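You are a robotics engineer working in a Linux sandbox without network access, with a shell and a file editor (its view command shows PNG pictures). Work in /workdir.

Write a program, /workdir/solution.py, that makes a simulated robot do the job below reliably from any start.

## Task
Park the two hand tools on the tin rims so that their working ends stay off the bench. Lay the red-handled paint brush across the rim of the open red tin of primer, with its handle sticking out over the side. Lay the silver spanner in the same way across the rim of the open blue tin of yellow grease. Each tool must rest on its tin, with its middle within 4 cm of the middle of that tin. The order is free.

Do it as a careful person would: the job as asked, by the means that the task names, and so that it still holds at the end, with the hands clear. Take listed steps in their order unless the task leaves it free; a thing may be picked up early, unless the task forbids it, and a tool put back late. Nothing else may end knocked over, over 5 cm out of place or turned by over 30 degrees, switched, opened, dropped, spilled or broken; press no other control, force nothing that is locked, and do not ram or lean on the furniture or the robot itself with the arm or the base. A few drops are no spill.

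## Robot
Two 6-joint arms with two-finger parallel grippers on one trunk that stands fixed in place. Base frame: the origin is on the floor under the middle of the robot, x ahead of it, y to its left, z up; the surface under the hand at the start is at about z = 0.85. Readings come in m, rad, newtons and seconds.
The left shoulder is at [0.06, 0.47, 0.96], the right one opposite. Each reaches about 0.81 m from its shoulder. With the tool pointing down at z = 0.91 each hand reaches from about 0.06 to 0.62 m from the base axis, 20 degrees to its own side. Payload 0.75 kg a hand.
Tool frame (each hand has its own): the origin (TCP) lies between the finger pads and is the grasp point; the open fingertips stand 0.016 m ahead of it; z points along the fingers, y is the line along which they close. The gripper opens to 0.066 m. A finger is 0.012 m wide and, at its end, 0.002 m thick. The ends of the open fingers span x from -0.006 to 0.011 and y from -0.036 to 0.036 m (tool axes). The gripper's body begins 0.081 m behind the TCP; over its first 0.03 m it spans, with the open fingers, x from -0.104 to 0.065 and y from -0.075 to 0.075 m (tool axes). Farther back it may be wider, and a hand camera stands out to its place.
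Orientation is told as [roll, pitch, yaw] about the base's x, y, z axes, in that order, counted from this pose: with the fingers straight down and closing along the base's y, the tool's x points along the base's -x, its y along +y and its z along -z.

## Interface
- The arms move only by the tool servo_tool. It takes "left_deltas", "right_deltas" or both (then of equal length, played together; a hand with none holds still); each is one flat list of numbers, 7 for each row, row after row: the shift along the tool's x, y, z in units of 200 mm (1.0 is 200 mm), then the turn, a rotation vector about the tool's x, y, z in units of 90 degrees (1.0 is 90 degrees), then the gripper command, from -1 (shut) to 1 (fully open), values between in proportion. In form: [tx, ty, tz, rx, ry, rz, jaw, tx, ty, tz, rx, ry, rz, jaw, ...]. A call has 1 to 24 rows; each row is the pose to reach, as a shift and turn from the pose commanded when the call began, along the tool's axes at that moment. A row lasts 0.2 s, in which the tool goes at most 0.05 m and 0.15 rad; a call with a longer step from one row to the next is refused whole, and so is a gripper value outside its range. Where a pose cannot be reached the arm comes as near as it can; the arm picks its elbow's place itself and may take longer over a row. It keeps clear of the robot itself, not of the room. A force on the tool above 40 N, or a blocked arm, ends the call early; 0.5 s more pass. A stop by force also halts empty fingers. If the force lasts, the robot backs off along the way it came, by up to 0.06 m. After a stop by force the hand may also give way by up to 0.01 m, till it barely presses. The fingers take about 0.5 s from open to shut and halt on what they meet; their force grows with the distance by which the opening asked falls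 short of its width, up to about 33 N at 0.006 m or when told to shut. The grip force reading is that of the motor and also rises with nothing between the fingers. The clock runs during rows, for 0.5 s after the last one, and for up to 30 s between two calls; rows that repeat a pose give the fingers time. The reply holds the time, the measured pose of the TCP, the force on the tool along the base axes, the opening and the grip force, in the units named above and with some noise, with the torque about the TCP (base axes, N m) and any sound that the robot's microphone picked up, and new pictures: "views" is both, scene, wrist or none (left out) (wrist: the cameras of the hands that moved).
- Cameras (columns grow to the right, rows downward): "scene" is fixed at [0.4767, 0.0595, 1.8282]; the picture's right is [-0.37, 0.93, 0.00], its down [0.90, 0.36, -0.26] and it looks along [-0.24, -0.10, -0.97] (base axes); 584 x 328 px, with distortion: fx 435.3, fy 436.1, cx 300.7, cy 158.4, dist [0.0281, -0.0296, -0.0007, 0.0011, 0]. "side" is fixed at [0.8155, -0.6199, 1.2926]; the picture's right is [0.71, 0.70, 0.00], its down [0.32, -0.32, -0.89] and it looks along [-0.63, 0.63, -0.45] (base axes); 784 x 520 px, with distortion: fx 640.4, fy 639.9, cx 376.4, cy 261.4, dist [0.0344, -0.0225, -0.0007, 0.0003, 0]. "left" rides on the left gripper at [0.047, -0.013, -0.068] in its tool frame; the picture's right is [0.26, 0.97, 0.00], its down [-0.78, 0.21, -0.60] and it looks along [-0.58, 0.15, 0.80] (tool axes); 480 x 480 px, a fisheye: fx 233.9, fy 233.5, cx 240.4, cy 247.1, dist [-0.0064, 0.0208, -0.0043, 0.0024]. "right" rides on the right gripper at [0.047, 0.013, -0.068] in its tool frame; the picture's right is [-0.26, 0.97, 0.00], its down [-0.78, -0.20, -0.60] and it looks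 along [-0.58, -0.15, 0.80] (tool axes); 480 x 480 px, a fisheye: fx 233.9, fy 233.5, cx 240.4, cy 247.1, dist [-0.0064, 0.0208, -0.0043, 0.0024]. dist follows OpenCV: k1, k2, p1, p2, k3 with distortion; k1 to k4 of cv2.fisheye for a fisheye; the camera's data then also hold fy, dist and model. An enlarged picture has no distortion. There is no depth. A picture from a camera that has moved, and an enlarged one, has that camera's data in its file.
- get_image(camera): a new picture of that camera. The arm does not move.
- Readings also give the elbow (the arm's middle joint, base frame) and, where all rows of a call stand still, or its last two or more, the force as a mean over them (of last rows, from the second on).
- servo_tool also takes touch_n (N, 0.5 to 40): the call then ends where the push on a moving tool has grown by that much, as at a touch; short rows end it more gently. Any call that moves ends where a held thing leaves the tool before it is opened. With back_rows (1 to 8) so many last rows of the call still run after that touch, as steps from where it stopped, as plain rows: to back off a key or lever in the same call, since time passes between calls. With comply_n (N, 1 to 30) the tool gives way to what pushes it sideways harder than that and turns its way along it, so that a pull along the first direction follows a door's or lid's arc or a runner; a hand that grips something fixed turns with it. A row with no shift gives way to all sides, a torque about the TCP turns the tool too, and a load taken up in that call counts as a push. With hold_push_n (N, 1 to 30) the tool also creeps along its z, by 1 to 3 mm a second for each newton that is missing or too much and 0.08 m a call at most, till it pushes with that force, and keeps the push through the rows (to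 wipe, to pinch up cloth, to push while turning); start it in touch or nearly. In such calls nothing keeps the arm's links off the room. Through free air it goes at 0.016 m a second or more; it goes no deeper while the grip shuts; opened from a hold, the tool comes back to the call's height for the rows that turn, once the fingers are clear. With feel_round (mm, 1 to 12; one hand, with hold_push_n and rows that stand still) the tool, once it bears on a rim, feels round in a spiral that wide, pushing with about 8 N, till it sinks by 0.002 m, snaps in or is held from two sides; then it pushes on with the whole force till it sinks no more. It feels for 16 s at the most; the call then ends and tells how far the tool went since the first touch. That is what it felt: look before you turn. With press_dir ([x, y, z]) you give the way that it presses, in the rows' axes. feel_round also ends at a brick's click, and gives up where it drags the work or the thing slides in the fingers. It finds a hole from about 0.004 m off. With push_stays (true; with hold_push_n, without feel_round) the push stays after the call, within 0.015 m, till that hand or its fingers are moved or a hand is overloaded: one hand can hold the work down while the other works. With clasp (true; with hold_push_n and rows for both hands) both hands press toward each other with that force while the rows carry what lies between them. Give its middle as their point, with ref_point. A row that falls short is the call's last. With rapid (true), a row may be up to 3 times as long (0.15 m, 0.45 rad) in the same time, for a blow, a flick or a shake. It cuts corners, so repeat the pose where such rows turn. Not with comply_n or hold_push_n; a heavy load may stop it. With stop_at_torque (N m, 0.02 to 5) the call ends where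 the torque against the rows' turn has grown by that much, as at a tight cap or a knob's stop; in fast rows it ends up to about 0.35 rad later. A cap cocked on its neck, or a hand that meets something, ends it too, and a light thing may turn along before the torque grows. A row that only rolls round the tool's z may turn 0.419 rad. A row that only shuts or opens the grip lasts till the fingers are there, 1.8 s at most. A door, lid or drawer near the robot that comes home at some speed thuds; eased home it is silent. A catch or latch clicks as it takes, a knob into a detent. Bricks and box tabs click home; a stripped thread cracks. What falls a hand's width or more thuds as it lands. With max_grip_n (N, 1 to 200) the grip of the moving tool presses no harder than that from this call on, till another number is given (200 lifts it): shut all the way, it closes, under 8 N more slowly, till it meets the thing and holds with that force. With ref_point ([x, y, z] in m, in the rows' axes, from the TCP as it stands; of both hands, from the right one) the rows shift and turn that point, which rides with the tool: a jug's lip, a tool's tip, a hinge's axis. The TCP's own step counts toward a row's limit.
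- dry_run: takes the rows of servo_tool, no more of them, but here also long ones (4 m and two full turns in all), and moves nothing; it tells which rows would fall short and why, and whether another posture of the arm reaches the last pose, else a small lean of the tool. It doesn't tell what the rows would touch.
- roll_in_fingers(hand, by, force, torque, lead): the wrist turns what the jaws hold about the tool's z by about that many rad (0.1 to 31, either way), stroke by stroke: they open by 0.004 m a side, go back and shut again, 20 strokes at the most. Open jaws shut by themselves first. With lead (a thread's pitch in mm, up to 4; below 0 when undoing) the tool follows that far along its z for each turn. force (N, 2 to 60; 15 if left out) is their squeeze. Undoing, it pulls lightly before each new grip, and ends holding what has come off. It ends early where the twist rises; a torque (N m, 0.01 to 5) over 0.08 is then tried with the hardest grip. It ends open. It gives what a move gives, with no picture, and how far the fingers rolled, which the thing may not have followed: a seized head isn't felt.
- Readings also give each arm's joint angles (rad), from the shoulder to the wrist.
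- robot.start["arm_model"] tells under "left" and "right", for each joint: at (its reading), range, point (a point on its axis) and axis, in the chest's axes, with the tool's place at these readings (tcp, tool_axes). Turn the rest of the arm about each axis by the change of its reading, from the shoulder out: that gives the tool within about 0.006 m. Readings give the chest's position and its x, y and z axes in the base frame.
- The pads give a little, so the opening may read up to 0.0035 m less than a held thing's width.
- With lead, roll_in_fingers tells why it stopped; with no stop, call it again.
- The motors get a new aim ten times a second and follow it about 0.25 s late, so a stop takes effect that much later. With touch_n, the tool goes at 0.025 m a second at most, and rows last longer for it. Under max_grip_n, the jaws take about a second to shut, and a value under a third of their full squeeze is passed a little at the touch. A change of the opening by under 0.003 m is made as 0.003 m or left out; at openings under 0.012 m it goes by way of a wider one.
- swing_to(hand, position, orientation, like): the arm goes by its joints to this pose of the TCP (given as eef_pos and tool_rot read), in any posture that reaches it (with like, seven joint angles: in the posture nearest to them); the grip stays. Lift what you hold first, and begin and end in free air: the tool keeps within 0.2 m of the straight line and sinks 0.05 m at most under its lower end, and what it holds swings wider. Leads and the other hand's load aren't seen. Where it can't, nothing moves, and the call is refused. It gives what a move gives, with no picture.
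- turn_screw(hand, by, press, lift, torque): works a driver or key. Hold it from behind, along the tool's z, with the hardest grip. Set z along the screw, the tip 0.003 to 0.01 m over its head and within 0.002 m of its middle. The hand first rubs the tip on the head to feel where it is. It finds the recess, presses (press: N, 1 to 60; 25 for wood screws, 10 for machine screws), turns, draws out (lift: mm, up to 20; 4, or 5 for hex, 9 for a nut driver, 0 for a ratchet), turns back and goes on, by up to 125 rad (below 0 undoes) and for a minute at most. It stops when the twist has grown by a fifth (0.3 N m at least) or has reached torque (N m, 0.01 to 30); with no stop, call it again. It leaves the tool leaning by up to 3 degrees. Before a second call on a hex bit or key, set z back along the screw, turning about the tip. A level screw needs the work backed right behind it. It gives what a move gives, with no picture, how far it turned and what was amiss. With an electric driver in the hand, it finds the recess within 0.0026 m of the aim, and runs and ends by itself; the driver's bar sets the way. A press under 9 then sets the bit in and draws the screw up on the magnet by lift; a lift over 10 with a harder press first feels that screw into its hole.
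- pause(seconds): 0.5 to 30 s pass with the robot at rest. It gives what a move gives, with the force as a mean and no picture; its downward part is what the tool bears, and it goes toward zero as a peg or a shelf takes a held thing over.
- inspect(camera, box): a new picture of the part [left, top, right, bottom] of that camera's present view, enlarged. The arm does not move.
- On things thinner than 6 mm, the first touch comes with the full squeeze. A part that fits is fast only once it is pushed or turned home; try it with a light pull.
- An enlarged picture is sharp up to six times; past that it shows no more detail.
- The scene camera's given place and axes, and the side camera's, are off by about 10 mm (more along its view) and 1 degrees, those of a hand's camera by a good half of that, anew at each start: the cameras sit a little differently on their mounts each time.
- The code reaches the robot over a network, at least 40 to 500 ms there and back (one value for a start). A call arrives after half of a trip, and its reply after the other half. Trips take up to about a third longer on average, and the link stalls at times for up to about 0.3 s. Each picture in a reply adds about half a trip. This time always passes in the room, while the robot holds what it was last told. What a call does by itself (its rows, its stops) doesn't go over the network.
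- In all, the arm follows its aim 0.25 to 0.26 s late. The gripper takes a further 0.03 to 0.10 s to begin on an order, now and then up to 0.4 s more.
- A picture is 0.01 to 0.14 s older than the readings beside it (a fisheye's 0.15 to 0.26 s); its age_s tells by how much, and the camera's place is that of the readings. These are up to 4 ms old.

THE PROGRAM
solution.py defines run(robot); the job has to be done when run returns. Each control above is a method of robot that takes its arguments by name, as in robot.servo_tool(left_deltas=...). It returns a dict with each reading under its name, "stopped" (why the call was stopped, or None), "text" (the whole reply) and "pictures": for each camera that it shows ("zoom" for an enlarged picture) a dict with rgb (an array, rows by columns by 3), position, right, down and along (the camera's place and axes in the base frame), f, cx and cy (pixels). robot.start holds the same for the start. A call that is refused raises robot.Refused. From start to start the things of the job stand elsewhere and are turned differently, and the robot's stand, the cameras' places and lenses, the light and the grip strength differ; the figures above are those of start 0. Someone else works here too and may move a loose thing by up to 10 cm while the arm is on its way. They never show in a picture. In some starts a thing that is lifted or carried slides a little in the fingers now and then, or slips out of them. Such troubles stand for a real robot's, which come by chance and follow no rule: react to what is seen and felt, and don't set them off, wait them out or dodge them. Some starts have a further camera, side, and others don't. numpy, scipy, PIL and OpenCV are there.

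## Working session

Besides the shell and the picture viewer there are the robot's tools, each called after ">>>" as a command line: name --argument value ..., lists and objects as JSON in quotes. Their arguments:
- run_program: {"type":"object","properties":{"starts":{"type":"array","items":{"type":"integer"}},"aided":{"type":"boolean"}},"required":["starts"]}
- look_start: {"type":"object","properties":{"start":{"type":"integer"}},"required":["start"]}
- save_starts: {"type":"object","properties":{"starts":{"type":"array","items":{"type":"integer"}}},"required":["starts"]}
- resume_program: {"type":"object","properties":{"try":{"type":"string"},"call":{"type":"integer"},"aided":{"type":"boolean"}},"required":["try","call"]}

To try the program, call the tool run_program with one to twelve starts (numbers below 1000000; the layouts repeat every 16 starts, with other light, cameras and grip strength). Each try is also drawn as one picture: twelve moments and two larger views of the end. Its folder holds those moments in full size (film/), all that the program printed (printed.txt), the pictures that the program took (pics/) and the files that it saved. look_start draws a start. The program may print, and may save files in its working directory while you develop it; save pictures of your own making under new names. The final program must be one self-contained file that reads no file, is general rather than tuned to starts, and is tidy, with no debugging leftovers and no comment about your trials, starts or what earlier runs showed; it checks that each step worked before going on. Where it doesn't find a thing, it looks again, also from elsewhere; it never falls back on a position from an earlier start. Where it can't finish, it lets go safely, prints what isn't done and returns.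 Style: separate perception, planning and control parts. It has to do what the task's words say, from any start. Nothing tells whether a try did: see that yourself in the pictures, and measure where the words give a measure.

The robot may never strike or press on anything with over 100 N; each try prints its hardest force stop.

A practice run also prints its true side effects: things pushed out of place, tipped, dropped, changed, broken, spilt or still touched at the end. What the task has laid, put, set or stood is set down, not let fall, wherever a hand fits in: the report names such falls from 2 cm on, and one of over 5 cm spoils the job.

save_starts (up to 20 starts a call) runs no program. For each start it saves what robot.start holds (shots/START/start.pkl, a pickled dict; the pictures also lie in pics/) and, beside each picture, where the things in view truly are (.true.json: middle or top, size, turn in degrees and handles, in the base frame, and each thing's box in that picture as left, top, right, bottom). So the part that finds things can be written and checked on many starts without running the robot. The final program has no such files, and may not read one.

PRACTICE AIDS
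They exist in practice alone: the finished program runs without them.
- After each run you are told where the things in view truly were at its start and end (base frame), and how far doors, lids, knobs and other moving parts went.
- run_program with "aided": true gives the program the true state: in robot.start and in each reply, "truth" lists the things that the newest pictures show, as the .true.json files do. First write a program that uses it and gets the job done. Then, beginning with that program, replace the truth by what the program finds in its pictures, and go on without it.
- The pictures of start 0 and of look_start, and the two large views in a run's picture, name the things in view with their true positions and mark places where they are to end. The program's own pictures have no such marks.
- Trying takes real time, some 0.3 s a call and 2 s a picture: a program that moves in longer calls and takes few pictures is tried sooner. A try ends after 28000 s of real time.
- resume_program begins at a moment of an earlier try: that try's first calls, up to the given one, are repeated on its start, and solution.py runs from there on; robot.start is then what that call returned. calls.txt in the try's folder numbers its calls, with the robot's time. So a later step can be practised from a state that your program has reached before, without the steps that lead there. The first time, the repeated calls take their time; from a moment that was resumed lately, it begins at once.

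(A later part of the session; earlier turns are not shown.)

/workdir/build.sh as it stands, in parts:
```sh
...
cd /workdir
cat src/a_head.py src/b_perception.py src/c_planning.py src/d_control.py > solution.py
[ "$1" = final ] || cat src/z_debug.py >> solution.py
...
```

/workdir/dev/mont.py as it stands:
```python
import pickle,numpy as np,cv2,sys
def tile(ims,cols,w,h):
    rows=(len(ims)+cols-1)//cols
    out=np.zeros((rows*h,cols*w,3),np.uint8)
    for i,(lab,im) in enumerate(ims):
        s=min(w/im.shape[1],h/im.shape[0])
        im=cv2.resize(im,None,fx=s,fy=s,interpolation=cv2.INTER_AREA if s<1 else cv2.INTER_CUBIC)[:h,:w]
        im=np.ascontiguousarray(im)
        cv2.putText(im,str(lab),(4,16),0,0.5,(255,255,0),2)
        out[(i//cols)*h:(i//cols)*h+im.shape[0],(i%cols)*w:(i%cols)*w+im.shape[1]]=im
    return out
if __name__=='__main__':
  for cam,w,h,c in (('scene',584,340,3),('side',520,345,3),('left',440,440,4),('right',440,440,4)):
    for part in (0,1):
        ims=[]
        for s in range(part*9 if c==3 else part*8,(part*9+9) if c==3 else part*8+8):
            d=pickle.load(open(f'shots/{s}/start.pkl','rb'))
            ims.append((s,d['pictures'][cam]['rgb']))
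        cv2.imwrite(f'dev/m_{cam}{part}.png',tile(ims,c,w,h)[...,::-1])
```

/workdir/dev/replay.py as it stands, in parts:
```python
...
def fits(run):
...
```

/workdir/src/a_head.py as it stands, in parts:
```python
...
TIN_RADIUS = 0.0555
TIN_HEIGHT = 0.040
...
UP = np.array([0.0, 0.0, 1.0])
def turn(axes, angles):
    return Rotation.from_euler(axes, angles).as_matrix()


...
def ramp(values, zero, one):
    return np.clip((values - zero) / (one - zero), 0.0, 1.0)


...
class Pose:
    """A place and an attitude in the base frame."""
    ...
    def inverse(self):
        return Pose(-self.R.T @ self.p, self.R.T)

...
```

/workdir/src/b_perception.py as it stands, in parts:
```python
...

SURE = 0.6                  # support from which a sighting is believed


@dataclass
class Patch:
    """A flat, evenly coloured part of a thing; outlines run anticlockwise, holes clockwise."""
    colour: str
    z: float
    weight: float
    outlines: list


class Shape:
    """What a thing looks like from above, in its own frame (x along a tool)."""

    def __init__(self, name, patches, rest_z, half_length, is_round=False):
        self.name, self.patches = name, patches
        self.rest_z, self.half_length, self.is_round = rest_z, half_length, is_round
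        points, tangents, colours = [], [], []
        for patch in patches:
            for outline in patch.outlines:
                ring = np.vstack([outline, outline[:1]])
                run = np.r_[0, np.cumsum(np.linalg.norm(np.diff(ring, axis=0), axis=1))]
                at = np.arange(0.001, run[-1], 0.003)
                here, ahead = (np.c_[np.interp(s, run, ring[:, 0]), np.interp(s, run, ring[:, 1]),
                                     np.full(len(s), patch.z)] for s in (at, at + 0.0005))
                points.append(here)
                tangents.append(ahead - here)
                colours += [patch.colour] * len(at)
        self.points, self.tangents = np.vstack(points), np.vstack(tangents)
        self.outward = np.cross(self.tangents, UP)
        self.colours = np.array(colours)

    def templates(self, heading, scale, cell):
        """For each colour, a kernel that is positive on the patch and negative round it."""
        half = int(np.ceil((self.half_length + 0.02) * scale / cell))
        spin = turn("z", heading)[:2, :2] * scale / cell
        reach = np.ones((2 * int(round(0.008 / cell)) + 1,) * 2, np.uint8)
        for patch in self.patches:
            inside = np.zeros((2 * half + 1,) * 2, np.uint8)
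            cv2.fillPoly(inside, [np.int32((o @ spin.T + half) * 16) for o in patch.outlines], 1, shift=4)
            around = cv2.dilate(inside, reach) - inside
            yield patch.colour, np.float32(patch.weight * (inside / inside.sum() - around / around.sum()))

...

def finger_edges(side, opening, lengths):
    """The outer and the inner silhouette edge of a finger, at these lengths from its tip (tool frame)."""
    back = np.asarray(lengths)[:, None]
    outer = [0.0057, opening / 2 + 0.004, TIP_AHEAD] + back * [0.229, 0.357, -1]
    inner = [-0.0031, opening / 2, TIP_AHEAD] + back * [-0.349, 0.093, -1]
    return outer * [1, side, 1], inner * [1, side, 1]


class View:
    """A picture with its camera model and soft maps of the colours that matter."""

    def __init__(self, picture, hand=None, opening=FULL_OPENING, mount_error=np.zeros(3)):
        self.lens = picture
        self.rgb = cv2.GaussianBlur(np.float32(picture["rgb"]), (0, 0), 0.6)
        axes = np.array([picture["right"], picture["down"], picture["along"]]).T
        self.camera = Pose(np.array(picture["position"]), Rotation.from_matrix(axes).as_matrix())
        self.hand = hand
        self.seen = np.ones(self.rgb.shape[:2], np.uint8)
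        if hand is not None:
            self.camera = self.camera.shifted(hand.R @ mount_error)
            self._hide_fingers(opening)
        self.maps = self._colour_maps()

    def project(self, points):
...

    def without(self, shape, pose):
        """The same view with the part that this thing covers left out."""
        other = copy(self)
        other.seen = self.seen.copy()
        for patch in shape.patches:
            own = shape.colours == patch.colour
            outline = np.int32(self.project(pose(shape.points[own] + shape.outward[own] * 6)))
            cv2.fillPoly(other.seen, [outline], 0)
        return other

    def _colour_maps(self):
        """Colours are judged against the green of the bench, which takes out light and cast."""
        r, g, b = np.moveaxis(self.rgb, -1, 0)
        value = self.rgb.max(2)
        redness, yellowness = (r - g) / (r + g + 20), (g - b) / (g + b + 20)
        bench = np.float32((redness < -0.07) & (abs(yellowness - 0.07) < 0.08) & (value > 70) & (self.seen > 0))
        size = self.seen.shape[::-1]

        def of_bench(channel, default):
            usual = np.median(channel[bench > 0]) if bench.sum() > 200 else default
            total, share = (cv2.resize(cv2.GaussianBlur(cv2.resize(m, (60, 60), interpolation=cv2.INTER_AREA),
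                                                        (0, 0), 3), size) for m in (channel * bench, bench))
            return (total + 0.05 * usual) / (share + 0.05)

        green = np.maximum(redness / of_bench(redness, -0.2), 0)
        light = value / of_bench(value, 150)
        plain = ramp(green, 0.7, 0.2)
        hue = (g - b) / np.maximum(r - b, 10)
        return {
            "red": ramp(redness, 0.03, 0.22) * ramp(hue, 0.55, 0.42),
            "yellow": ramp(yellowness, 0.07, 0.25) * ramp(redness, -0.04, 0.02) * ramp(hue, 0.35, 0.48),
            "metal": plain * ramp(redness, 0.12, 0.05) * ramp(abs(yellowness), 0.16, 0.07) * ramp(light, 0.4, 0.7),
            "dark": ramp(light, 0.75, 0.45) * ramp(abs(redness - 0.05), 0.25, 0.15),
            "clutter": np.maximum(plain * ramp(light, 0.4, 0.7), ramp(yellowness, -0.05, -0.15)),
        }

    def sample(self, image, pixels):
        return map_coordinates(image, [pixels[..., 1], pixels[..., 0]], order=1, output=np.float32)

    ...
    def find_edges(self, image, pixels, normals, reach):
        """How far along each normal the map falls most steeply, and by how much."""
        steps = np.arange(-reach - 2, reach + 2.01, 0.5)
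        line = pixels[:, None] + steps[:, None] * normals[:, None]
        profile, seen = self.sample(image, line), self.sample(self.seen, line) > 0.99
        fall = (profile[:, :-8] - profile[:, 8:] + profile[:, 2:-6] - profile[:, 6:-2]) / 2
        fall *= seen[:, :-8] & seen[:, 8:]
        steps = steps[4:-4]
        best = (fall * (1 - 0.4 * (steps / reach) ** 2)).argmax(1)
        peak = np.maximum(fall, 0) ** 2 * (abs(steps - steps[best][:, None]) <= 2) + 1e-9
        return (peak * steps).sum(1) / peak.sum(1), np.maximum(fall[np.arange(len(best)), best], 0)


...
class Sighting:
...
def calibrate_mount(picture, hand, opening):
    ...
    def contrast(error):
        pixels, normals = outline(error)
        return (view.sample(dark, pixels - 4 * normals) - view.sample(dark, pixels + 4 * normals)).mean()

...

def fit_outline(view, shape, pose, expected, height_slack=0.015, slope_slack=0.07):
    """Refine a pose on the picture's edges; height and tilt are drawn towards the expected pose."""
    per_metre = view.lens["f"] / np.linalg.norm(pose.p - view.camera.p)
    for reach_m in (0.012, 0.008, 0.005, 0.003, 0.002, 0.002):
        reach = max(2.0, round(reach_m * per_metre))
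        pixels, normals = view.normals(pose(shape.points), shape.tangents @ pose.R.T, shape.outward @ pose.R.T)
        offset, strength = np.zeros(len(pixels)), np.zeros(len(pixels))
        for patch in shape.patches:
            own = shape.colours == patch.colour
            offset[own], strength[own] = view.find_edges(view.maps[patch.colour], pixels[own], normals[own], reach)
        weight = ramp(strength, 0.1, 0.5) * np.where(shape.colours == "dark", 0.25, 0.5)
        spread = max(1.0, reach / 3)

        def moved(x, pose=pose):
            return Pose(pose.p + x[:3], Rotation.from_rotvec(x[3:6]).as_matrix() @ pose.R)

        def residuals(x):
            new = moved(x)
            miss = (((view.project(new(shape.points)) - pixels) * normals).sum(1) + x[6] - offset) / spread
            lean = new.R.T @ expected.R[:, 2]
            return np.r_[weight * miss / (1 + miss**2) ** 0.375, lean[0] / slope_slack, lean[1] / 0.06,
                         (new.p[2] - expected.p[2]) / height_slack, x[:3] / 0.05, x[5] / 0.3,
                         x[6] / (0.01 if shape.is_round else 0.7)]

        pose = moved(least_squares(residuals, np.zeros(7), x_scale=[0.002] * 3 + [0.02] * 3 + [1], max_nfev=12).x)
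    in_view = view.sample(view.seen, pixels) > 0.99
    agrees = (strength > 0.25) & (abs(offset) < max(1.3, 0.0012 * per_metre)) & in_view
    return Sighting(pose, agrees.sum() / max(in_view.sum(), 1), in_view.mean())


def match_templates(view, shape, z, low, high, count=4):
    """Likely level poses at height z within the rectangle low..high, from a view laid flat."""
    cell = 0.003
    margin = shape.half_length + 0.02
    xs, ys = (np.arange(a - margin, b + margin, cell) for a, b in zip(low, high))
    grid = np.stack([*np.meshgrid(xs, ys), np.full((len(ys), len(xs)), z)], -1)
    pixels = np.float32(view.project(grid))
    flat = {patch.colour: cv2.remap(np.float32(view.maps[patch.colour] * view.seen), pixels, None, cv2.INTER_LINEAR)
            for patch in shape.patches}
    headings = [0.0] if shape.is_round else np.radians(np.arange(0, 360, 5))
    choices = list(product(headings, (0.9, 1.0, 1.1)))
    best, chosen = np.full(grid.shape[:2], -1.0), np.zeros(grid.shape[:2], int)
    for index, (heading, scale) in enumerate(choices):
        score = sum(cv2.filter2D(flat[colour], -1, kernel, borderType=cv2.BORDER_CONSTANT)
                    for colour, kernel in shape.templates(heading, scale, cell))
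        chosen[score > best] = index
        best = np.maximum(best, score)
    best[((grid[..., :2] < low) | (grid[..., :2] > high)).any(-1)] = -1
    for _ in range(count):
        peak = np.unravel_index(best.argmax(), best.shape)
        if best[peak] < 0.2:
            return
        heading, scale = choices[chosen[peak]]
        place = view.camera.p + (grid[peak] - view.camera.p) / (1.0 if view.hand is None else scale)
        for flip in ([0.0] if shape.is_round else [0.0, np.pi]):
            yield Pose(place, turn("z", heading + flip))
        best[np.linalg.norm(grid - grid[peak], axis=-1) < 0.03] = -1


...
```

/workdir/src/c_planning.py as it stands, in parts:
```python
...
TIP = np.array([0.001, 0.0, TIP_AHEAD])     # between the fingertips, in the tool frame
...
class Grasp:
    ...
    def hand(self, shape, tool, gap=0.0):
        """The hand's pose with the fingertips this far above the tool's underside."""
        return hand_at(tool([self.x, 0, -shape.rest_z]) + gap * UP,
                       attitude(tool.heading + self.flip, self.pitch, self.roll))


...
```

View /workdir/dev/v.png

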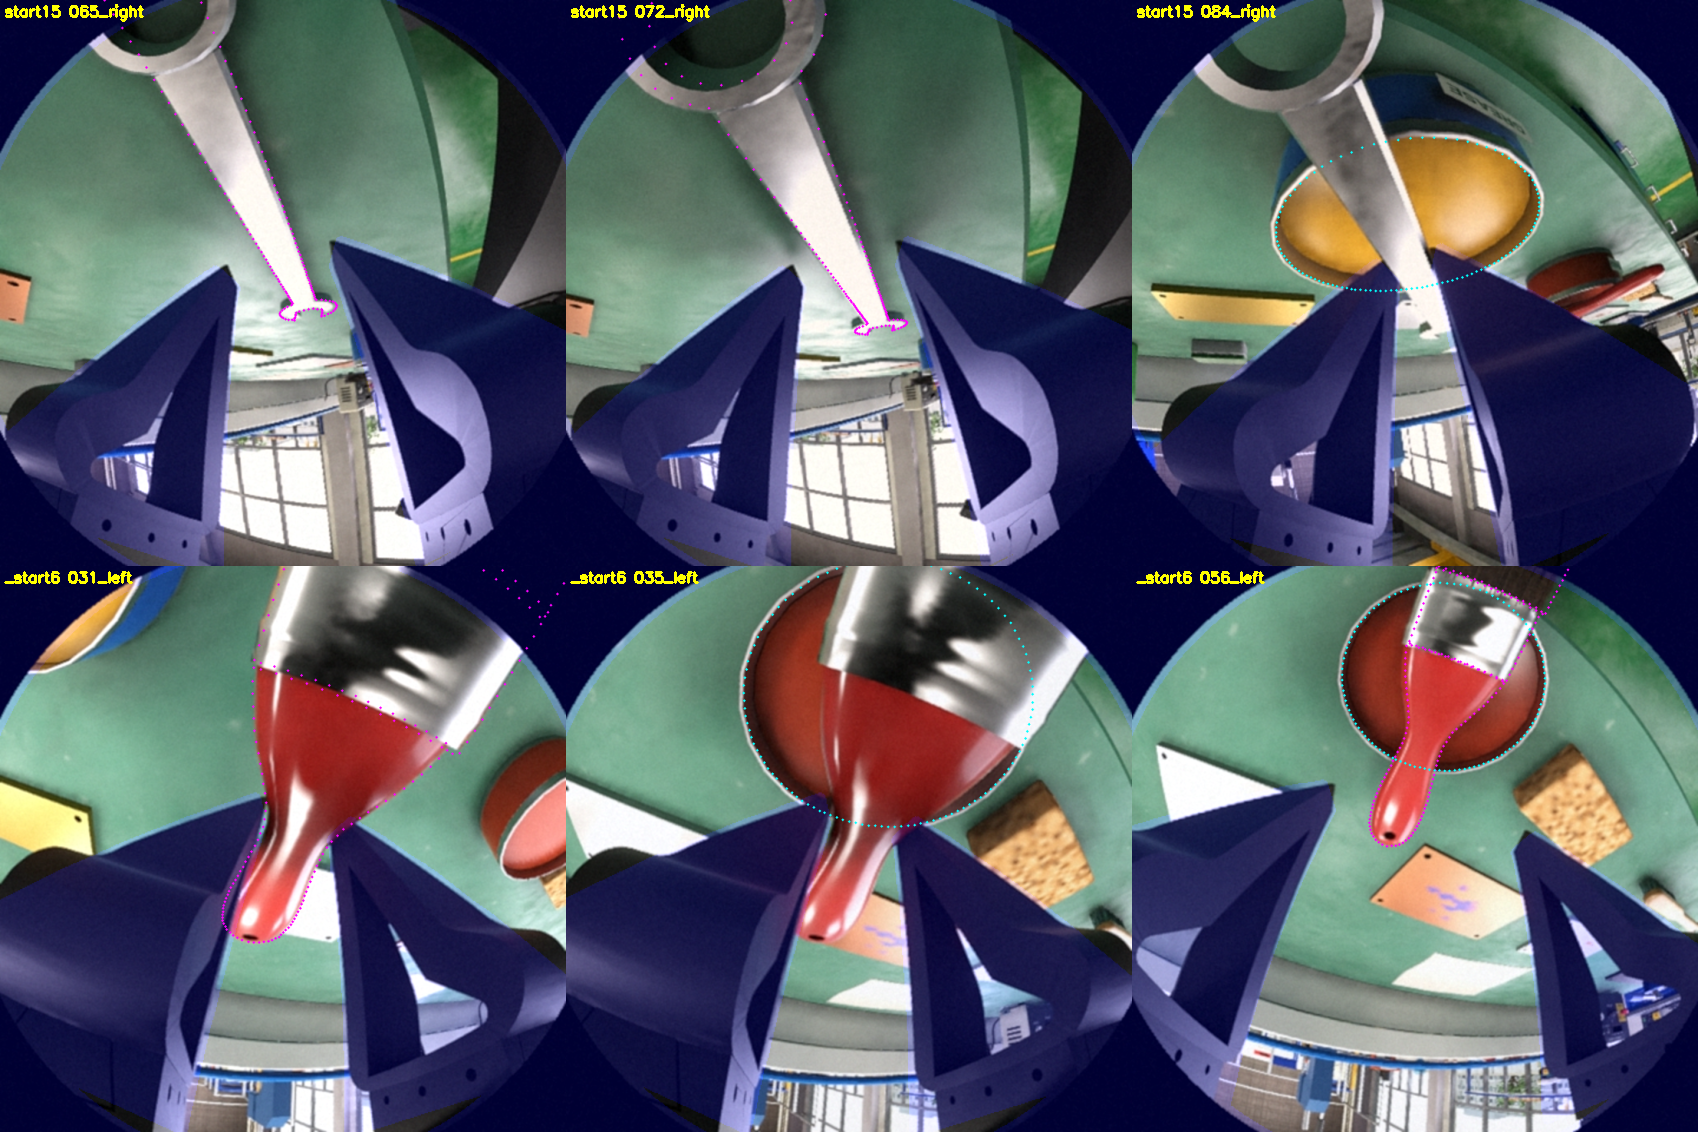

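```bash
cd /workdir && cp -r src src_v1 && python3 - <<'E'
s=open('src/b_perception.py').read()
a=s.index('@dataclass\nclass Patch'); b=s.index('def finger_edges')
s=s[:a]+'''@dataclass
class Patch:
    """An evenly coloured part of a thing; outlines (x, y, z in mm) run anticlockwise, holes clockwise."""
    colour: str
    weight: float
    outlines: list


class Shape:
    """What a thing looks like from above, in its own frame (x along a tool)."""

    def __init__(self, name, patches, rest_z, half_length, is_round=False):
        self.name, self.patches = name, patches
        self.rest_z, self.half_length, self.is_round = rest_z, half_length, is_round
        points, tangents, colours = [], [], []
        for patch in patches:
            for outline in patch.outlines:
                ring = np.vstack([outline, outline[:1]]) / 1000
                run = np.r_[0, np.cumsum(np.linalg.norm(np.diff(ring[:, :2], axis=0), axis=1))]
                at = np.arange(0.001, run[-1], 0.003)
                here, ahead = (np.transpose([np.interp(s, run, axis) for axis in ring.T]) for s in (at, at + 0.0005))
                points.append(here)
                tangents.append(ahead - here)
                colours += [patch.colour] * len(at)
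        self.points, self.tangents = np.vstack(points), np.vstack(tangents)
        self.outward = np.cross(self.tangents, UP)
        self.colours = np.array(colours)

    def templates(self, heading, scale, cell):
        """For each colour, a kernel that is positive on the patch and negative round it."""
        half = int(np.ceil((self.half_length + 0.02) * scale / cell))
        spin = turn("z", heading)[:2, :2] * scale / cell / 1000
        reach = np.ones((2 * int(round(0.008 / cell)) + 1,) * 2, np.uint8)
        for patch in self.patches:
            inside = np.zeros((2 * half + 1,) * 2, np.uint8)
            cv2.fillPoly(inside, [np.int32((o[:, :2] @ spin.T + half) * 16) for o in patch.outlines], 1, shift=4)
            around = cv2.dilate(inside, reach) - inside
            yield patch.colour, np.float32(patch.weight * (inside / inside.sum() - around / around.sum()))


def arc(x, radius, start, stop, z):
    angles = np.radians(np.linspace(start, stop, 30, endpoint=False))
    return np.c_[x + radius * np.cos(angles), radius * np.sin(angles), np.full(30, z)]


def mirrored(profile):
    """The outline of a symmetric part from its (x, half width, z) points."""
    side = np.array(profile, float)
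    return np.vstack([side * [1, -1, 1], side[::-1]])


def brush_shape():
    handle = mirrored([(-110, 1, 0), (-107, 7, 0), (-102, 11.3, 0), (-94, 14.3, 0), (-80, 15.5, 0), (-65, 14.6, 0),
                       (-50, 12.3, 0), (-35, 10.3, 0), (-28, 10.1, 0), (-20, 11.3, 0), (-10, 15.4, 0), (0, 19.8, 0),
                       (9, 22.6, 0), (15.8, 24, 2), (15.8, 20, 7)])
    ferrule = mirrored([(15.8, 20, 7), (15.8, 24, 2), (53, 24, 2), (53, 20, 7)])
    bristles = mirrored([(53, 20, 7), (53, 24, 2), (109, 25, 0)])
    return Shape("paint brush", [Patch("red", 0.55, [handle]), Patch("metal", 0.25, [ferrule]),
                                 Patch("dark", 0.20, [bristles])], 0.0085, 0.110)


def spanner_shape():
    jaw = [(98.5, -11.5, 3), (82, -7, 3), (81, 2, 3), (86, 8.5, 3), (101, 6.5, 3)]
    body = np.vstack([arc(-88, 13, 29, 335, 3), arc(84.5, 17.4, 201, 320, 3), jaw, arc(84.5, 17.4, 30, 163, 3)])
    return Shape("spanner", [Patch("metal", 1.0, [body, arc(-88, 9, 360, 0, 3)])], 0.004, 0.101)


def tin_shape(name, colour):
    """A tin is known by the inner edge of its rim; its frame lies in the rim's middle."""
    return Shape(name, [Patch(colour, 1.0, [arc(0, 52.5, 0, 360, 0)])], TIN_HEIGHT, TIN_RADIUS, True)


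BRUSH, SPANNER = brush_shape(), spanner_shape()
PRIMER, GREASE = tin_shape("primer tin", "red"), tin_shape("grease tin", "yellow")


'''+s[b:]
a=s.index('def fit_outline'); b=s.index('def match_templates')
s=s[:a]+'''def measure_outline(view, shape, pose, reach):
    """Where the picture's edges lie beside an outline, in grains: a pixel, or 0.7 mm where that is more."""
    points = pose(shape.points)
    pixels, normals = view.normals(points, shape.tangents @ pose.R.T, shape.outward @ pose.R.T)
    grain = np.maximum(1.0, GRAIN * view.lens["f"] / np.linalg.norm(points - view.camera.p, axis=1))[:, None]
    offset, strength, in_view = np.zeros((3, len(pixels)))
    for patch in shape.patches:
        own = shape.colours == patch.colour
        offset[own], strength[own] = view.find_edges(view.maps[patch.colour], pixels[own],
                                                     (normals * grain)[own], reach)
        in_view[own] = np.isfinite(view.sample(view.maps[patch.colour], pixels[own]))
    return pixels, normals / grain, offset, strength, in_view > 0


def fit_outline(view, shape, pose, expected, height_slack=0.015, slope_slack=0.07):
    """Refine a pose on the picture's edges; height and tilt are drawn towards the expected pose."""
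    grain = max(GRAIN, np.linalg.norm(pose.p - view.camera.p) / view.lens["f"])
    for distance in (0.012, 0.008, 0.005, 0.003, 0.002, 0.002):
        reach = max(2.0, round(distance / grain))
        pixels, normals, offset, strength, in_view = measure_outline(view, shape, pose, reach)
        weight = ramp(strength, 0.1, 0.5) * np.where(shape.colours == "dark", 0.25, 0.5)
        spread = max(1.0, reach / 3)

        def moved(x, pose=pose):
            return Pose(pose.p + x[:3], Rotation.from_rotvec(x[3:6]).as_matrix() @ pose.R)

        def residuals(x):
            new = moved(x)
            miss = (((view.project(new(shape.points)) - pixels) * normals).sum(1) + x[6] - offset) / spread
            lean = new.R.T @ expected.R[:, 2]
            return np.r_[weight * miss / (1 + miss**2) ** 0.375, lean[0] / slope_slack, lean[1] / 0.06,
                         (new.p[2] - expected.p[2]) / height_slack, x[:3] / 0.05, x[5] / 0.3,
                         x[6] / (0.01 if shape.is_round else 0.5)]

        pose = moved(least_squares(residuals, np.zeros(7), x_scale=[0.002] * 3 + [0.02] * 3 + [1], max_nfev=12).x)
    agrees = (strength > 0.25) & (abs(offset) < max(1.3, 0.0012 / grain)) & in_view
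    return Sighting(pose, agrees.sum() / max(in_view.sum(), 1), in_view.mean())


'''+s[b:]
s=s.replace('''SURE = 0.6                  # support from which a sighting is believed
''','''SURE = 0.6                  # support from which a sighting is believed
GRAIN = 0.0007              # detail finer than this is not in the outline models
''')
a=s.index('    def without'); b=s.index('    def _colour_maps')
s=s[:a]+'''    def without(self, shape, pose, colour):
        """The same view with one colour left out where this thing is."""
        other = copy(self)
        other.maps = {**self.maps, colour: self.maps[colour].copy()}
        for patch in shape.patches:
            own = shape.colours == patch.colour
            outline = np.int32(self.project(pose(shape.points[own] + shape.outward[own] * 6)))
            cv2.fillPoly(other.maps[colour], [outline], np.nan)
        return other

'''+s[b:]
s=s.replace("        self.maps = self._colour_maps()\n","        self.maps = {name: np.where(self.seen > 0, image, np.nan) for name, image in self._colour_maps().items()}\n")
s=s.replace('''"""A picture with its camera model and soft maps of the colours that matter."""''','''"""A picture with its camera model and soft maps of the colours that matter (NaN where hidden)."""''')
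s=s.replace("order=1, output=np.float32)","order=1, output=np.float32, cval=np.nan)")
s=s.replace('''        profile, seen = self.sample(image, line), self.sample(self.seen, line) > 0.99
        fall = (profile[:, :-8] - profile[:, 8:] + profile[:, 2:-6] - profile[:, 6:-2]) / 2
        fall *= seen[:, :-8] & seen[:, 8:]
''','''        profile = self.sample(image, line)
        fall = np.nan_to_num(profile[:, :-8] - profile[:, 8:] + profile[:, 2:-6] - profile[:, 6:-2]) / 2
''')
s=s.replace("np.float32(view.maps[patch.colour] * view.seen)","np.float32(np.nan_to_num(view.maps[patch.colour]))")
s=s.replace("return (view.sample(dark, pixels - 4 * normals) - view.sample(dark, pixels + 4 * normals)).mean()","return np.nan_to_num(view.sample(dark, pixels - 4 * normals) - view.sample(dark, pixels + 4 * normals)).mean()")
open('src/b_perception.py','w').write(s)
E
cat > dev/ba.py <<'E'
import sys; sys.path.insert(0,'/workdir/dev')
from replay import *
np.set_printoptions(precision=2)
which=sys.argv[1]
def brush(v):
    g=v.get
    xs=[-107,-102,-94,-80,-65,-50,-35,-28,-20,-10,0,9]
    handle=mirrored([(-110,1,0)]+[(x,g('w%d'%x),g('zh') if x>-15 else 0) for x in xs]+[(g('xr'),g('wr'),g('zs')),(g('xr'),g('wr')-4,g('zt'))])
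    ferrule=mirrored([(g('xr'),g('wr')-4,g('zt')),(g('xr'),g('wf1'),g('zs')),(g('xf'),g('wf2'),g('zs')),(g('xf'),g('wf2')-4,g('zt2'))])
    br=mirrored([(g('xf'),g('wf2')-4,g('zt2')),(g('xf'),g('wb1'),g('zb')),(110,g('wb2'),g('ze'))])
    return [('red',handle),('metal',ferrule),('dark',br)]
def spanner(v):
    g=v.get;zr,zj,zs=3.5,g('zj'),g('zs')
    jaw=[(g('j%dx'%i),g('j%dy'%i),zj) for i in range(5)]
    body=np.vstack([arc(g('xr'),g('ro'),32,339,zr),[(-76,-g('w1'),zs),(68,-g('w2'),zs)],arc(g('xj'),g('rj'),204,320,zj),jaw,arc(g('xj'),g('rj'),30,160,zj),[(68,g('w2'),zs),(-76,g('w1'),zs)]])
    return [('metal',body),('metal',arc(g('xr'),g('ri'),360,0,zr))]
if which=='brush':
    f=brush;V=dict(zip(['w%d'%x for x in[-107,-102,-94,-80,-65,-50,-35,-28,-20,-10,0,9]],[7,11.3,14.3,15.5,14.6,12.3,10.3,10.1,11.3,15.4,19.8,22.6]))
    V.update(zh=1,xr=15.8,wr=24,zs=2,zt=7,wf1=24,xf=53,wf2=24,zt2=7,wb1=24,zb=2,wb2=25,ze=0);S0=BRUSH
else:
    f=spanner;V=dict(zj=3,zs=2,xr=-88,ro=13,ri=9,w1=6.3,w2=6.3,xj=84.5,rj=17.4);S0=SPANNER
    for i,(x,y) in enumerate([(98.5,-11.5),(82,-7),(81,2),(86,8.5),(101,6.5)]):V['j%dx'%i]=x;V['j%dy'%i]=y
keys=list(V);x0=np.array([V[k] for k in keys],float)
frac=[]
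for c,o in f(V):
    ring=np.vstack([o,o[:1]]);run=np.r_[0,np.cumsum(np.linalg.norm(np.diff(ring[:,:2],axis=0),axis=1))]
    frac.append(np.interp(np.arange(1,run[-1],3),run,np.arange(len(ring))))
def build(x):
    S=copy(S0);P=[];T=[];C=[]
    for (c,o),u in zip(f(dict(zip(keys,x))),frac):
        ring=np.vstack([o,o[:1]])/1000;i=u.astype(int);d=ring[i+1]-ring[i]
        P.append(ring[i]+d*(u-i)[:,None]);T.append(d/np.linalg.norm(d,axis=1)[:,None]*.0005);C+=[c]*len(u)
    S.points=np.vstack(P);S.tangents=np.vstack(T);S.outward=np.cross(S.tangents,UP);S.colours=np.array(C);return S
data=[]
for run in sorted(glob.glob('/workdir/runs/004_*')):
    for tag,sh,s,v,t in fits(run):
        if sh.name==S0.name and s is not None and t['centre'][2]<(.88 if which=='brush' else 2):
            v.maps={k:np.float32(m) for k,m in v.maps.items() if k in S0.colours};v.rgb=None
            data.append([run[-7:]+tag,v,Pose(s[0],s[1])])
print(len(data));x=x0.copy()
for it in range(5):
    S=build(x);H=np.diag(np.full(len(x),1/3.**2));b=H@(x0-x);sup=[]
    dS=[build(x+np.eye(len(x))[k]*.1).points-S.points for k in range(len(x))]
    for d in data:
        tag,v,pose=d;s=fit_outline(v,S,pose,Pose(pose.p,turn('z',pose.heading)));d[2]=pose=s.pose;sup.append(s.support)
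        if it==4: print(tag,'s%.2f v%.2f slope %.1f'%(s.support,s.in_view,np.degrees(pose.slope)),pose.p*1000,(pose.inverse()(v.hand(TIP))+[0,0,S.rest_z])*1000)
        pix,nor,off,st,iv=measure_outline(v,S,pose,5 if it<3 else 3)
        w=ramp(st,.1,.5)*iv/np.sqrt(1+(off/1.5)**2)*.3
        J=lambda P:((v.project(P)-pix)*nor).sum(1)
        Jm=np.array([J(pose(S.points+e))/.1 for e in dS]).T*w[:,None]
        Jp=np.array([J(pose(S.points)+e*1e-4)/.1 for e in np.eye(3)]+[J(Pose(pose.p,Rotation.from_rotvec(e*1e-3).as_matrix()@pose.R)(S.points))/.057 for e in np.eye(3)]+[np.ones(len(w))]).T*w[:,None]
        A=Jp.T@Jp+np.diag([1e-3]*3+[.1,.1,1e-3,8]);K=np.linalg.solve(A,Jp.T)
        H+=Jm.T@Jm-Jm.T@Jp@K@Jm;r=off*w;b+=Jm.T@r-Jm.T@Jp@K@r
    x+=np.linalg.solve(H,b)
    print(it,'support',np.mean(sup),np.min(sup),{k:round(float(a),1) for k,a in zip(keys,x)})
E
python3 dev/ba.py brush
```

```text
33
0 support 0.839990262893625 0.695364238410596 {'w-107': 7.2, 'w-102': 12.0, 'w-94': 14.1, 'w-80': 15.4, 'w-65': 14.8, 'w-50': 12.3, 'w-35': 10.2, 'w-28': 10.1, 'w-20': 11.4, 'w-10': 15.8, 'w0': 19.8, 'w9': 22.3, 'zh': -0.5, 'xr': 17.8, 'wr': 23.8, 'zs': 3.6, 'zt': 6.1, 'wf1': 24.3, 'xf': 54.7, 'wf2': 24.2, 'zt2': 7.2, 'wb1': 24.6, 'zb': 2.0, 'wb2': 26.1, 'ze': -0.6}
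1 support 0.9072246684192946 0.8129032258064516 {'w-107': 7.5, 'w-102': 12.1, 'w-94': 14.0, 'w-80': 15.4, 'w-65': 14.8, 'w-50': 12.3, 'w-35': 10.2, 'w-28': 10.0, 'w-20': 11.4, 'w-10': 15.9, 'w0': 20.0, 'w9': 22.4, 'zh': -0.6, 'xr': 18.1, 'wr': 23.7, 'zs': 4.1, 'zt': 6.0, 'wf1': 24.3, 'xf': 54.9, 'wf2': 24.3, 'zt2': 7.5, 'wb1': 24.8, 'zb': 2.1, 'wb2': 26.5, 'ze': -0.3}
2 support 0.9092259197072841 0.8064516129032258 {'w-107': 7.5, 'w-102': 12.0, 'w-94': 14.0, 'w-80': 15.4, 'w-65': 14.8, 'w-50': 12.3, 'w-35': 10.2, 'w-28': 10.0, 'w-20': 11.4, 'w-10': 15.9, 'w0': 20.0, 'w9': 22.4, 'zh': -0.6, 'xr': 18.1, 'wr': 23.6, 'zs': 4.2, 'zt': 6.1, 'wf1': 24.3, 'xf': 54.9, 'wf2': 24.3, 'zt2': 7.6, 'wb1': 24.7, 'zb': 2.1, 'wb2': 26.7, 'ze': -0.2}
3 support 0.9092136488914359 0.8064516129032258 {'w-107': 7.5, 'w-102': 12.0, 'w-94': 14.0, 'w-80': 15.4, 'w-65': 14.8, 'w-50': 12.3, 'w-35': 10.2, 'w-28': 10.1, 'w-20': 11.4, 'w-10': 15.9, 'w0': 20.0, 'w9': 22.4, 'zh': -0.6, 'xr': 18.1, 'wr': 23.6, 'zs': 4.2, 'zt': 6.1, 'wf1': 24.3, 'xf': 54.9, 'wf2': 24.3, 'zt2': 7.6, 'wb1': 24.7, 'zb': 2.1, 'wb2': 26.7, 'ze': -0.2}
_start0003_left s0.98 v0.96 slope -0.1 [403.16  87.15 879.79] [-104.45  135.25  265.07]
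_start0004_right s0.91 v0.96 slope -0.0 [399.34  64.11 846.08] [-101.1  -306.02  285.99]
_start0007_left s0.98 v1.00 slope 1.9 [402.37  82.52 866.03] [-23.9    4.14 117.09]
_start0010_left s0.90 v1.00 slope 2.0 [401.44  82.7  864.77] [-23.19  -3.51  86.56]
_start0012_left s0.85 v1.00 slope 2.0 [399.61  83.15 863.14] [-26.22  -1.59  45.06]
_start0014_left s0.85 v1.00 slope 2.2 [398.85  83.17 862.89] [-29.11  -1.63  27.38]
_start0022_left s0.82 v1.00 slope 2.1 [398.23  83.22 862.28] [-30.91  -1.87  -3.33]
_start0025_left s0.82 v0.65 slope 2.3 [397.97  82.9  862.49] [-30.8    0.42  -3.28]
_start1003_left s0.99 v1.00 slope -1.8 [338.15 228.59 864.4 ] [-42.43   9.11 266.69]
_start1007_left s0.91 v1.00 slope -1.7 [343.39 235.91 860.99] [-37.14 -10.2  114.71]
_start1010_left s0.88 v1.00 slope -1.4 [345.12 237.81 861.02] [-32.95  -6.74  83.61]
_start1012_left s0.92 v0.83 slope -1.0 [340.61 268.85 859.8 ] [-30.29 -30.13  42.19]
_start1014_left s0.86 v1.00 slope -1.0 [343.27 271.31 860.29] [-36.32  -2.55  15.1 ]
_start1016_left s0.88 v1.00 slope -1.1 [343.28 270.91 860.95] [-33.71   3.55  18.35]
_start1018_left s0.85 v1.00 slope -1.1 [342.94 270.41 860.85] [-29.55  -0.43  24.99]
_start1029_left s0.85 v0.97 slope -1.3 [344.86 271.82 859.62] [-25.92  -6.45  -1.25]
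_start1032_left s0.91 v0.63 slope -0.9 [347.51 264.3  860.34] [-27.82   0.4   -1.68]
start15003_left s1.00 v1.00 slope 0.6 [360.85 242.45 873.59] [-56.42  -1.78 268.73]
start15007_left s0.97 v1.00 slope 1.9 [356.3  242.73 864.37] [-20.44  -0.39 118.46]
start15010_left s0.88 v1.00 slope 2.3 [354.58 241.32 861.92] [-22.93   1.73  84.54]
start15012_left s0.88 v1.00 slope 2.3 [352.69 240.86 861.82] [-25.46  -0.52  43.91]
start15014_left s0.86 v1.00 slope 2.2 [351.96 240.51 861.82] [-28.99   0.76  26.22]
start15022_left s0.86 v0.97 slope 2.1 [351.49 239.98 861.32] [-29.49  -0.53  -2.37]
start15025_left s0.85 v0.64 slope 1.8 [352.09 242.6  861.45] [-30.14   0.38  -2.5 ]
_start6003_left s0.95 v1.00 slope 1.0 [377.2   42.49 870.72] [  66.28 -186.52  276.3 ]
_start6004_right s0.88 v0.84 slope 4.7 [348.01  43.83 862.97] [105.96 256.58 283.6 ]
_start6007_left s1.00 v0.84 slope 1.1 [388.76  42.23 865.31] [-15.7   -2.37 108.15]
_start6010_left s1.00 v0.79 slope 0.6 [389.84  43.15 863.81] [-25.78   1.56  86.88]
_start6012_left s0.99 v0.57 slope -0.3 [398.67  15.45 862.12] [-22.87 -24.04  44.22]
_start6014_left s0.96 v0.61 slope 0.2 [400.08  16.05 862.43] [-27.54  -2.87  24.56]
_start6016_left s0.97 v0.61 slope 0.2 [399.62  15.53 862.56] [-28.    -0.4   25.05]
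_start6025_left s0.92 v0.59 slope 0.2 [400.44  15.51 861.55] [-27.14   4.02   0.5 ]
_start6028_left s0.90 v0.45 slope 0.0 [400.2   12.22 861.81] [-27.72  -1.04  -0.25]
4 support 0.9100791149589602 0.8169934640522876 {'w-107': 7.6, 'w-102': 12.0, 'w-94': 14.0, 'w-80': 15.4, 'w-65': 14.8, 'w-50': 12.3, 'w-35': 10.2, 'w-28': 10.1, 'w-20': 11.4, 'w-10': 15.9, 'w0': 20.0, 'w9': 22.4, 'zh': -0.6, 'xr': 18.1, 'wr': 23.6, 'zs': 4.2, 'zt': 6.1, 'wf1': 24.3, 'xf': 54.8, 'wf2': 24.3, 'zt2': 7.6, 'wb1': 24.7, 'zb': 2.2, 'wb2': 26.8, 'ze': -0.2}
```

```bash
cd /workdir && python3 dev/ba.py spanner
```

```text
43
0 support 0.8886543632946 0.6496815286624203 {'zj': 2.7, 'zs': 1.4, 'xr': -87.4, 'ro': 13.2, 'ri': 8.1, 'w1': 6.9, 'w2': 7.0, 'xj': 84.9, 'rj': 17.7, 'j0x': 99.1, 'j0y': -9.4, 'j1x': 83.4, 'j1y': -6.9, 'j2x': 81.4, 'j2y': 2.9, 'j3x': 87.0, 'j3y': 8.8, 'j4x': 101.4, 'j4y': 9.5}
1 support 0.9322526091619319 0.7044025157232704 {'zj': 2.7, 'zs': 1.3, 'xr': -87.5, 'ro': 13.3, 'ri': 8.0, 'w1': 7.0, 'w2': 7.1, 'xj': 84.7, 'rj': 17.8, 'j0x': 99.1, 'j0y': -8.1, 'j1x': 83.4, 'j1y': -6.9, 'j2x': 81.2, 'j2y': 3.8, 'j3x': 87.1, 'j3y': 8.7, 'j4x': 100.7, 'j4y': 11.1}
2 support 0.9432092770766795 0.7029702970297029 {'zj': 2.7, 'zs': 1.2, 'xr': -87.6, 'ro': 13.2, 'ri': 8.0, 'w1': 7.0, 'w2': 7.1, 'xj': 84.8, 'rj': 17.9, 'j0x': 98.8, 'j0y': -7.4, 'j1x': 83.4, 'j1y': -6.9, 'j2x': 81.5, 'j2y': 4.6, 'j3x': 87.1, 'j3y': 8.5, 'j4x': 100.0, 'j4y': 11.8}
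3 support 0.9445478664127286 0.7029702970297029 {'zj': 2.6, 'zs': 1.1, 'xr': -87.7, 'ro': 13.2, 'ri': 7.9, 'w1': 7.0, 'w2': 7.1, 'xj': 84.9, 'rj': 17.9, 'j0x': 98.6, 'j0y': -7.3, 'j1x': 83.4, 'j1y': -7.0, 'j2x': 81.7, 'j2y': 5.1, 'j3x': 86.7, 'j3y': 8.2, 'j4x': 99.6, 'j4y': 12.0}
_start0004_right s0.98 v1.00 slope 0.8 [ 392.35 -288.77  847.76] [ 34.58 -98.66 284.07]
_start0058_right s0.97 v1.00 slope 1.9 [ 389.1  -276.7   850.45] [15.79  8.53 99.22]
_start0061_right s0.97 v1.00 slope 2.1 [ 389.77 -276.18  850.59] [ 4.55  0.22 80.88]
_start0063_right s0.99 v0.93 slope 1.9 [ 390.37 -274.12  850.99] [ 5.6   0.26 42.03]
_start0065_right s1.00 v0.86 slope 1.6 [ 390.24 -273.9   850.89] [ 2.73  0.98 27.92]
_start0072_right s1.00 v0.80 slope 1.3 [ 391.17 -272.52  850.97] [2.53 1.09 3.05]
_start0075_right s0.97 v0.71 slope 1.3 [ 394.37 -276.01  850.84] [ 2.55 -0.76  3.1 ]
_start0078_right s0.89 v0.69 slope 1.7 [ 386.57 -278.51  916.  ] [ 2.27 -0.54  2.86]
_start0080_right s0.93 v0.71 slope -2.5 [355.92 -68.07 921.53] [ 3.29 -0.3   5.02]
_start0082_right s0.93 v0.71 slope 0.8 [359.82 -56.16 910.97] [ 2.46 -0.46  5.72]
_start0084_right s0.95 v0.72 slope 1.1 [357.99 -54.42 908.26] [ 2.39 -0.63  5.83]
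_start0094_right s0.95 v0.71 slope 1.9 [359.64 -51.42 890.93] [ 2.55 -0.61  5.59]
_start0100_right s0.95 v1.00 slope 2.1 [359.14 -54.79 891.26] [ 4.45 -2.14 78.01]
_start1004_right s0.97 v1.00 slope 1.3 [ 334.98 -117.81  850.73] [ 27.94 120.54 284.28]
_start1040_right s0.98 v1.00 slope 1.2 [ 340.31 -124.17  850.46] [ 12.95  -3.5  104.41]
_start1043_right s0.97 v1.00 slope 1.1 [ 340.97 -124.67  850.85] [ 7.2  -4.6  83.67]
_start1045_right s0.99 v0.94 slope 1.0 [ 342.44 -125.06  851.58] [ 5.15  0.06 39.97]
_start1047_right s0.98 v0.92 slope 1.0 [ 342.78 -126.05  851.2 ] [ 4.25 -1.56 28.28]
_start1053_right s0.97 v0.87 slope 0.8 [ 343.98 -125.85  851.45] [ 3.62 -1.03  4.36]
_start1056_right s0.98 v0.59 slope 0.9 [ 343.97 -127.01  851.86] [ 3.06 -0.36  3.84]
start15004_right s0.98 v1.00 slope 0.1 [ 305.6  -124.11  849.66] [-106.29  -37.57  287.63]
start15056_right s0.99 v0.77 slope -0.1 [ 316.98 -121.19  850.84] [ -8.04  11.83 101.79]
start15059_right s0.98 v0.72 slope 0.2 [ 317.68 -123.16  851.37] [ 3.5   4.87 84.51]
start15061_right s0.98 v0.73 slope 0.3 [ 318.46 -124.29  853.22] [ 5.17  2.91 37.81]
start15063_right s0.96 v0.77 slope 0.3 [ 319.51 -122.82  853.09] [-2.23  2.04 27.07]
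start15065_right s0.92 v0.86 slope 0.5 [ 320.51 -121.01  853.12] [-11.97   1.63  20.19]
start15072_right s0.74 v0.88 slope 0.3 [ 320.95 -120.1   854.  ] [-12.89  -0.11   5.83]
start15078_right s0.81 v0.57 slope -1.4 [ 316.5  -127.87  918.79] [-12.7    1.07   5.78]
start15093_right s0.70 v0.56 slope -0.8 [323.24 112.85 891.81] [-12.69   0.12   4.39]
start15099_right s0.97 v0.83 slope -0.7 [319.52 112.81 887.62] [-14.4   -3.05  79.49]
_start6004_right s0.98 v1.00 slope 0.6 [ 387.75 -464.35  831.92] [-228.01  -71.97  303.62]
_start6059_right s0.94 v1.00 slope -2.8 [ 390.73 -457.34  851.34] [-0.77 -8.7  90.8 ]
_start6063_right s0.98 v1.00 slope -4.4 [ 389.79 -455.56  851.44] [-2.34  0.83 75.28]
_start6065_right s0.98 v1.00 slope -4.0 [ 390.63 -458.54  851.54] [-3.16  0.98 42.23]
_start6067_right s0.97 v1.00 slope -4.0 [ 391.14 -459.84  851.7 ] [-1.81 -1.15 26.01]
_start6073_right s0.98 v0.94 slope -4.0 [ 391.85 -462.48  851.67] [ 0.19 -0.06  2.53]
_start6076_right s0.96 v0.78 slope -3.8 [ 389.94 -462.01  852.07] [0.69 0.51 2.07]
_start6079_right s0.94 v0.79 slope -4.2 [ 384.42 -463.18  916.05] [0.28 0.2  2.46]
_start6081_right s0.88 v0.79 slope -3.8 [ 334.15 -118.21  921.51] [0.57 0.57 2.82]
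_start6083_right s0.89 v0.78 slope -3.9 [ 355.89 -117.3   914.94] [0.39 0.68 2.48]
_start6085_right s0.90 v0.80 slope -3.9 [ 357.94 -118.03  915.14] [0.69 0.47 2.39]
_start6096_right s0.91 v0.80 slope -4.5 [ 358.22 -117.83  893.2 ] [0.52 0.8  2.24]
_start6102_right s0.96 v1.00 slope -4.9 [ 352.21 -114.94  892.75] [ 0.87 -1.15 74.87]
4 support 0.9446209247884125 0.7029702970297029 {'zj': 2.5, 'zs': 1.1, 'xr': -87.7, 'ro': 13.2, 'ri': 7.9, 'w1': 7.0, 'w2': 7.2, 'xj': 85.0, 'rj': 18.0, 'j0x': 98.6, 'j0y': -7.3, 'j1x': 83.4, 'j1y': -7.1, 'j2x': 82.0, 'j2y': 5.5, 'j3x': 86.2, 'j3y': 8.0, 'j4x': 99.4, 'j4y': 12.0}
```

```bash
cd /workdir && python3 - <<'E'
import re,glob
for f in sorted(glob.glob('runs/00[34]_*/printed.txt')):
    L=open(f).read().split('\n')
    for i,l in enumerate(L):
        if 'felt' in l:
            rows=[]
            j=i-1
            while L[j].startswith(' #'): rows.append(L[j]);j-=1
            out=[]
            for r in rows[::-1]:
                m=re.search(r'cmd \[([^\]]*)\].*lag \[([^\]]*)\] F \[([^\]]*)\]',r)
                c=[float(x) for x in m[1].split()];g=[float(x) for x in m[2].split()];F=m[3].split()
                out.append('%.1f(%+.1f,%s)'%(c[2]+g[2],g[2],F[2]))
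            print(f[5:16],' '.join(out),l[:14])
E
python3 - <<'E'
import sys; sys.path.insert(0,'/workdir/dev')
from replay import *
for run in ('004_start0','004_start15'):
    M={}
    for tag,sh,s,v,t in fits('/workdir/runs/'+run):
        c=v.hand.inverse()(np.array(v.lens['position']))*1000
        M.setdefault(tag[4:],{})[tag]=c
    for k,m in M.items():
        a=np.array(list(m.values()));print(run,k,a.mean(0),a.std(0),abs(a-np.median(a,0)).max(0))
E
```

```text
004_start0/ 878.4(+7.8,6) 874.7(+7.1,5) 871.9(+7.3,6) 868.9(+7.3,5) 866.5(+7.9,5) 865.4(+9.8,10) 865.4(+12.8,15)     felt True 
004_start0/ 921.3(-2.8,0) 919.2(-1.9,2) 918.0(-0.1,2) 916.7(+1.6,4) 914.9(+2.8,4) 913.0(+3.9,5) 912.0(+5.9,6) 908.5(+5.4,5) 906.5(+6.4,9) 906.5(+9.4,18) 906.4(+12.3,20)     felt True 
004_start0/ 874.4(+6.0,7) 871.7(+6.3,7) 868.9(+6.5,6) 866.2(+6.8,11) 866.1(+9.7,16) 866.1(+12.7,21)     felt True 
004_start0/ 925.9(+4.4,3) 924.0(+5.5,5) 920.0(+4.5,6) 917.8(+5.3,5) 914.5(+5.0,5) 911.8(+5.3,5) 909.4(+5.9,6) 908.7(+8.2,13) 908.5(+11.0,16)     felt True 
004_start1/ 888.7(+6.1,7) 885.6(+6.0,8) 883.0(+6.4,6) 880.0(+6.4,7) 876.3(+5.7,6) 873.3(+5.7,8) 869.9(+5.3,7) 867.3(+5.7,8) 866.8(+8.2,15) 866.7(+11.1,22)     felt True 
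004_start1/ 874.1(+7.0,3) 871.4(+7.3,4) 868.6(+7.5,6) 867.8(+9.7,10) 867.7(+12.6,18)     felt True 
004_start15 877.8(+4.2,6) 875.6(+5.0,6) 872.4(+4.8,6) 869.1(+4.5,7) 865.6(+4.0,9) 865.5(+6.9,14) 865.4(+9.8,24)     felt True 
004_start15 921.5(+0.4,3) 921.1(+3.0,4) 918.9(+3.8,6) 916.9(+4.8,6) 913.1(+4.0,7) 909.9(+3.8,7) 907.1(+4.0,5) 905.6(+5.5,12) 905.5(+8.4,21)     felt True 
004_start15 881.3(+8.9,7) 877.4(+8.0,6) 874.7(+8.3,7) 871.9(+8.5,6) 869.6(+9.2,8) 869.6(+12.2,12)     felt True 
004_start15 919.8(+7.4,4) 918.8(+9.4,6) 915.6(+9.2,5) 912.4(+9.0,4) 910.2(+9.8,5) 907.9(+10.5,6) 906.8(+12.4,6) 906.3(+14.9,9)     felt True 
004_start6/ 884.7(+9.1,6) 881.9(+9.3,6) 878.3(+8.7,5) 875.6(+9.0,5) 872.8(+9.2,6) 869.4(+8.8,6) 869.1(+11.5,11) 869.2(+14.6,15)     felt True 
004_start6/ 925.7(-0.5,2) 923.7(+0.5,2) 922.2(+2.0,4) 920.4(+3.2,5) 919.5(+5.3,5) 918.3(+7.1,6) 915.7(+7.5,6) 914.0(+8.8,5) 911.0(+8.8,7) 907.9(+8.7,8) 907.8(+11.6,11) 907.5(+14.3,17)     felt True 
004_start6/ 873.3(+2.8,7) 871.1(+3.6,6) 867.8(+3.3,6) 866.3(+4.8,10) 866.2(+7.7,16)     felt True 
004_start6/ 927.4(+3.3,4) 924.9(+3.8,5) 922.8(+4.7,5) 919.6(+4.5,5) 916.0(+3.9,5) 913.2(+4.1,5) 910.8(+4.7,5) 908.2(+5.1,6) 907.6(+7.5,8) 907.4(+10.3,15)     felt True 
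004_start0 left [ 47.4 -11.6 -68.8] [0.2 0.1 0.2] [0.4 0.3 0.3]
004_start0 right [ 47.7  11.9 -67.4] [0.3 0.3 0.8] [0.7 0.8 2.5]
004_start15 left [ 48.1 -13.3 -68.6] [0.2 0.3 0.3] [0.4 0.5 0.6]
004_start15 right [ 47.6  12.9 -67.2] [0.2 0.2 0.1] [0.6 0.7 0.3]
```

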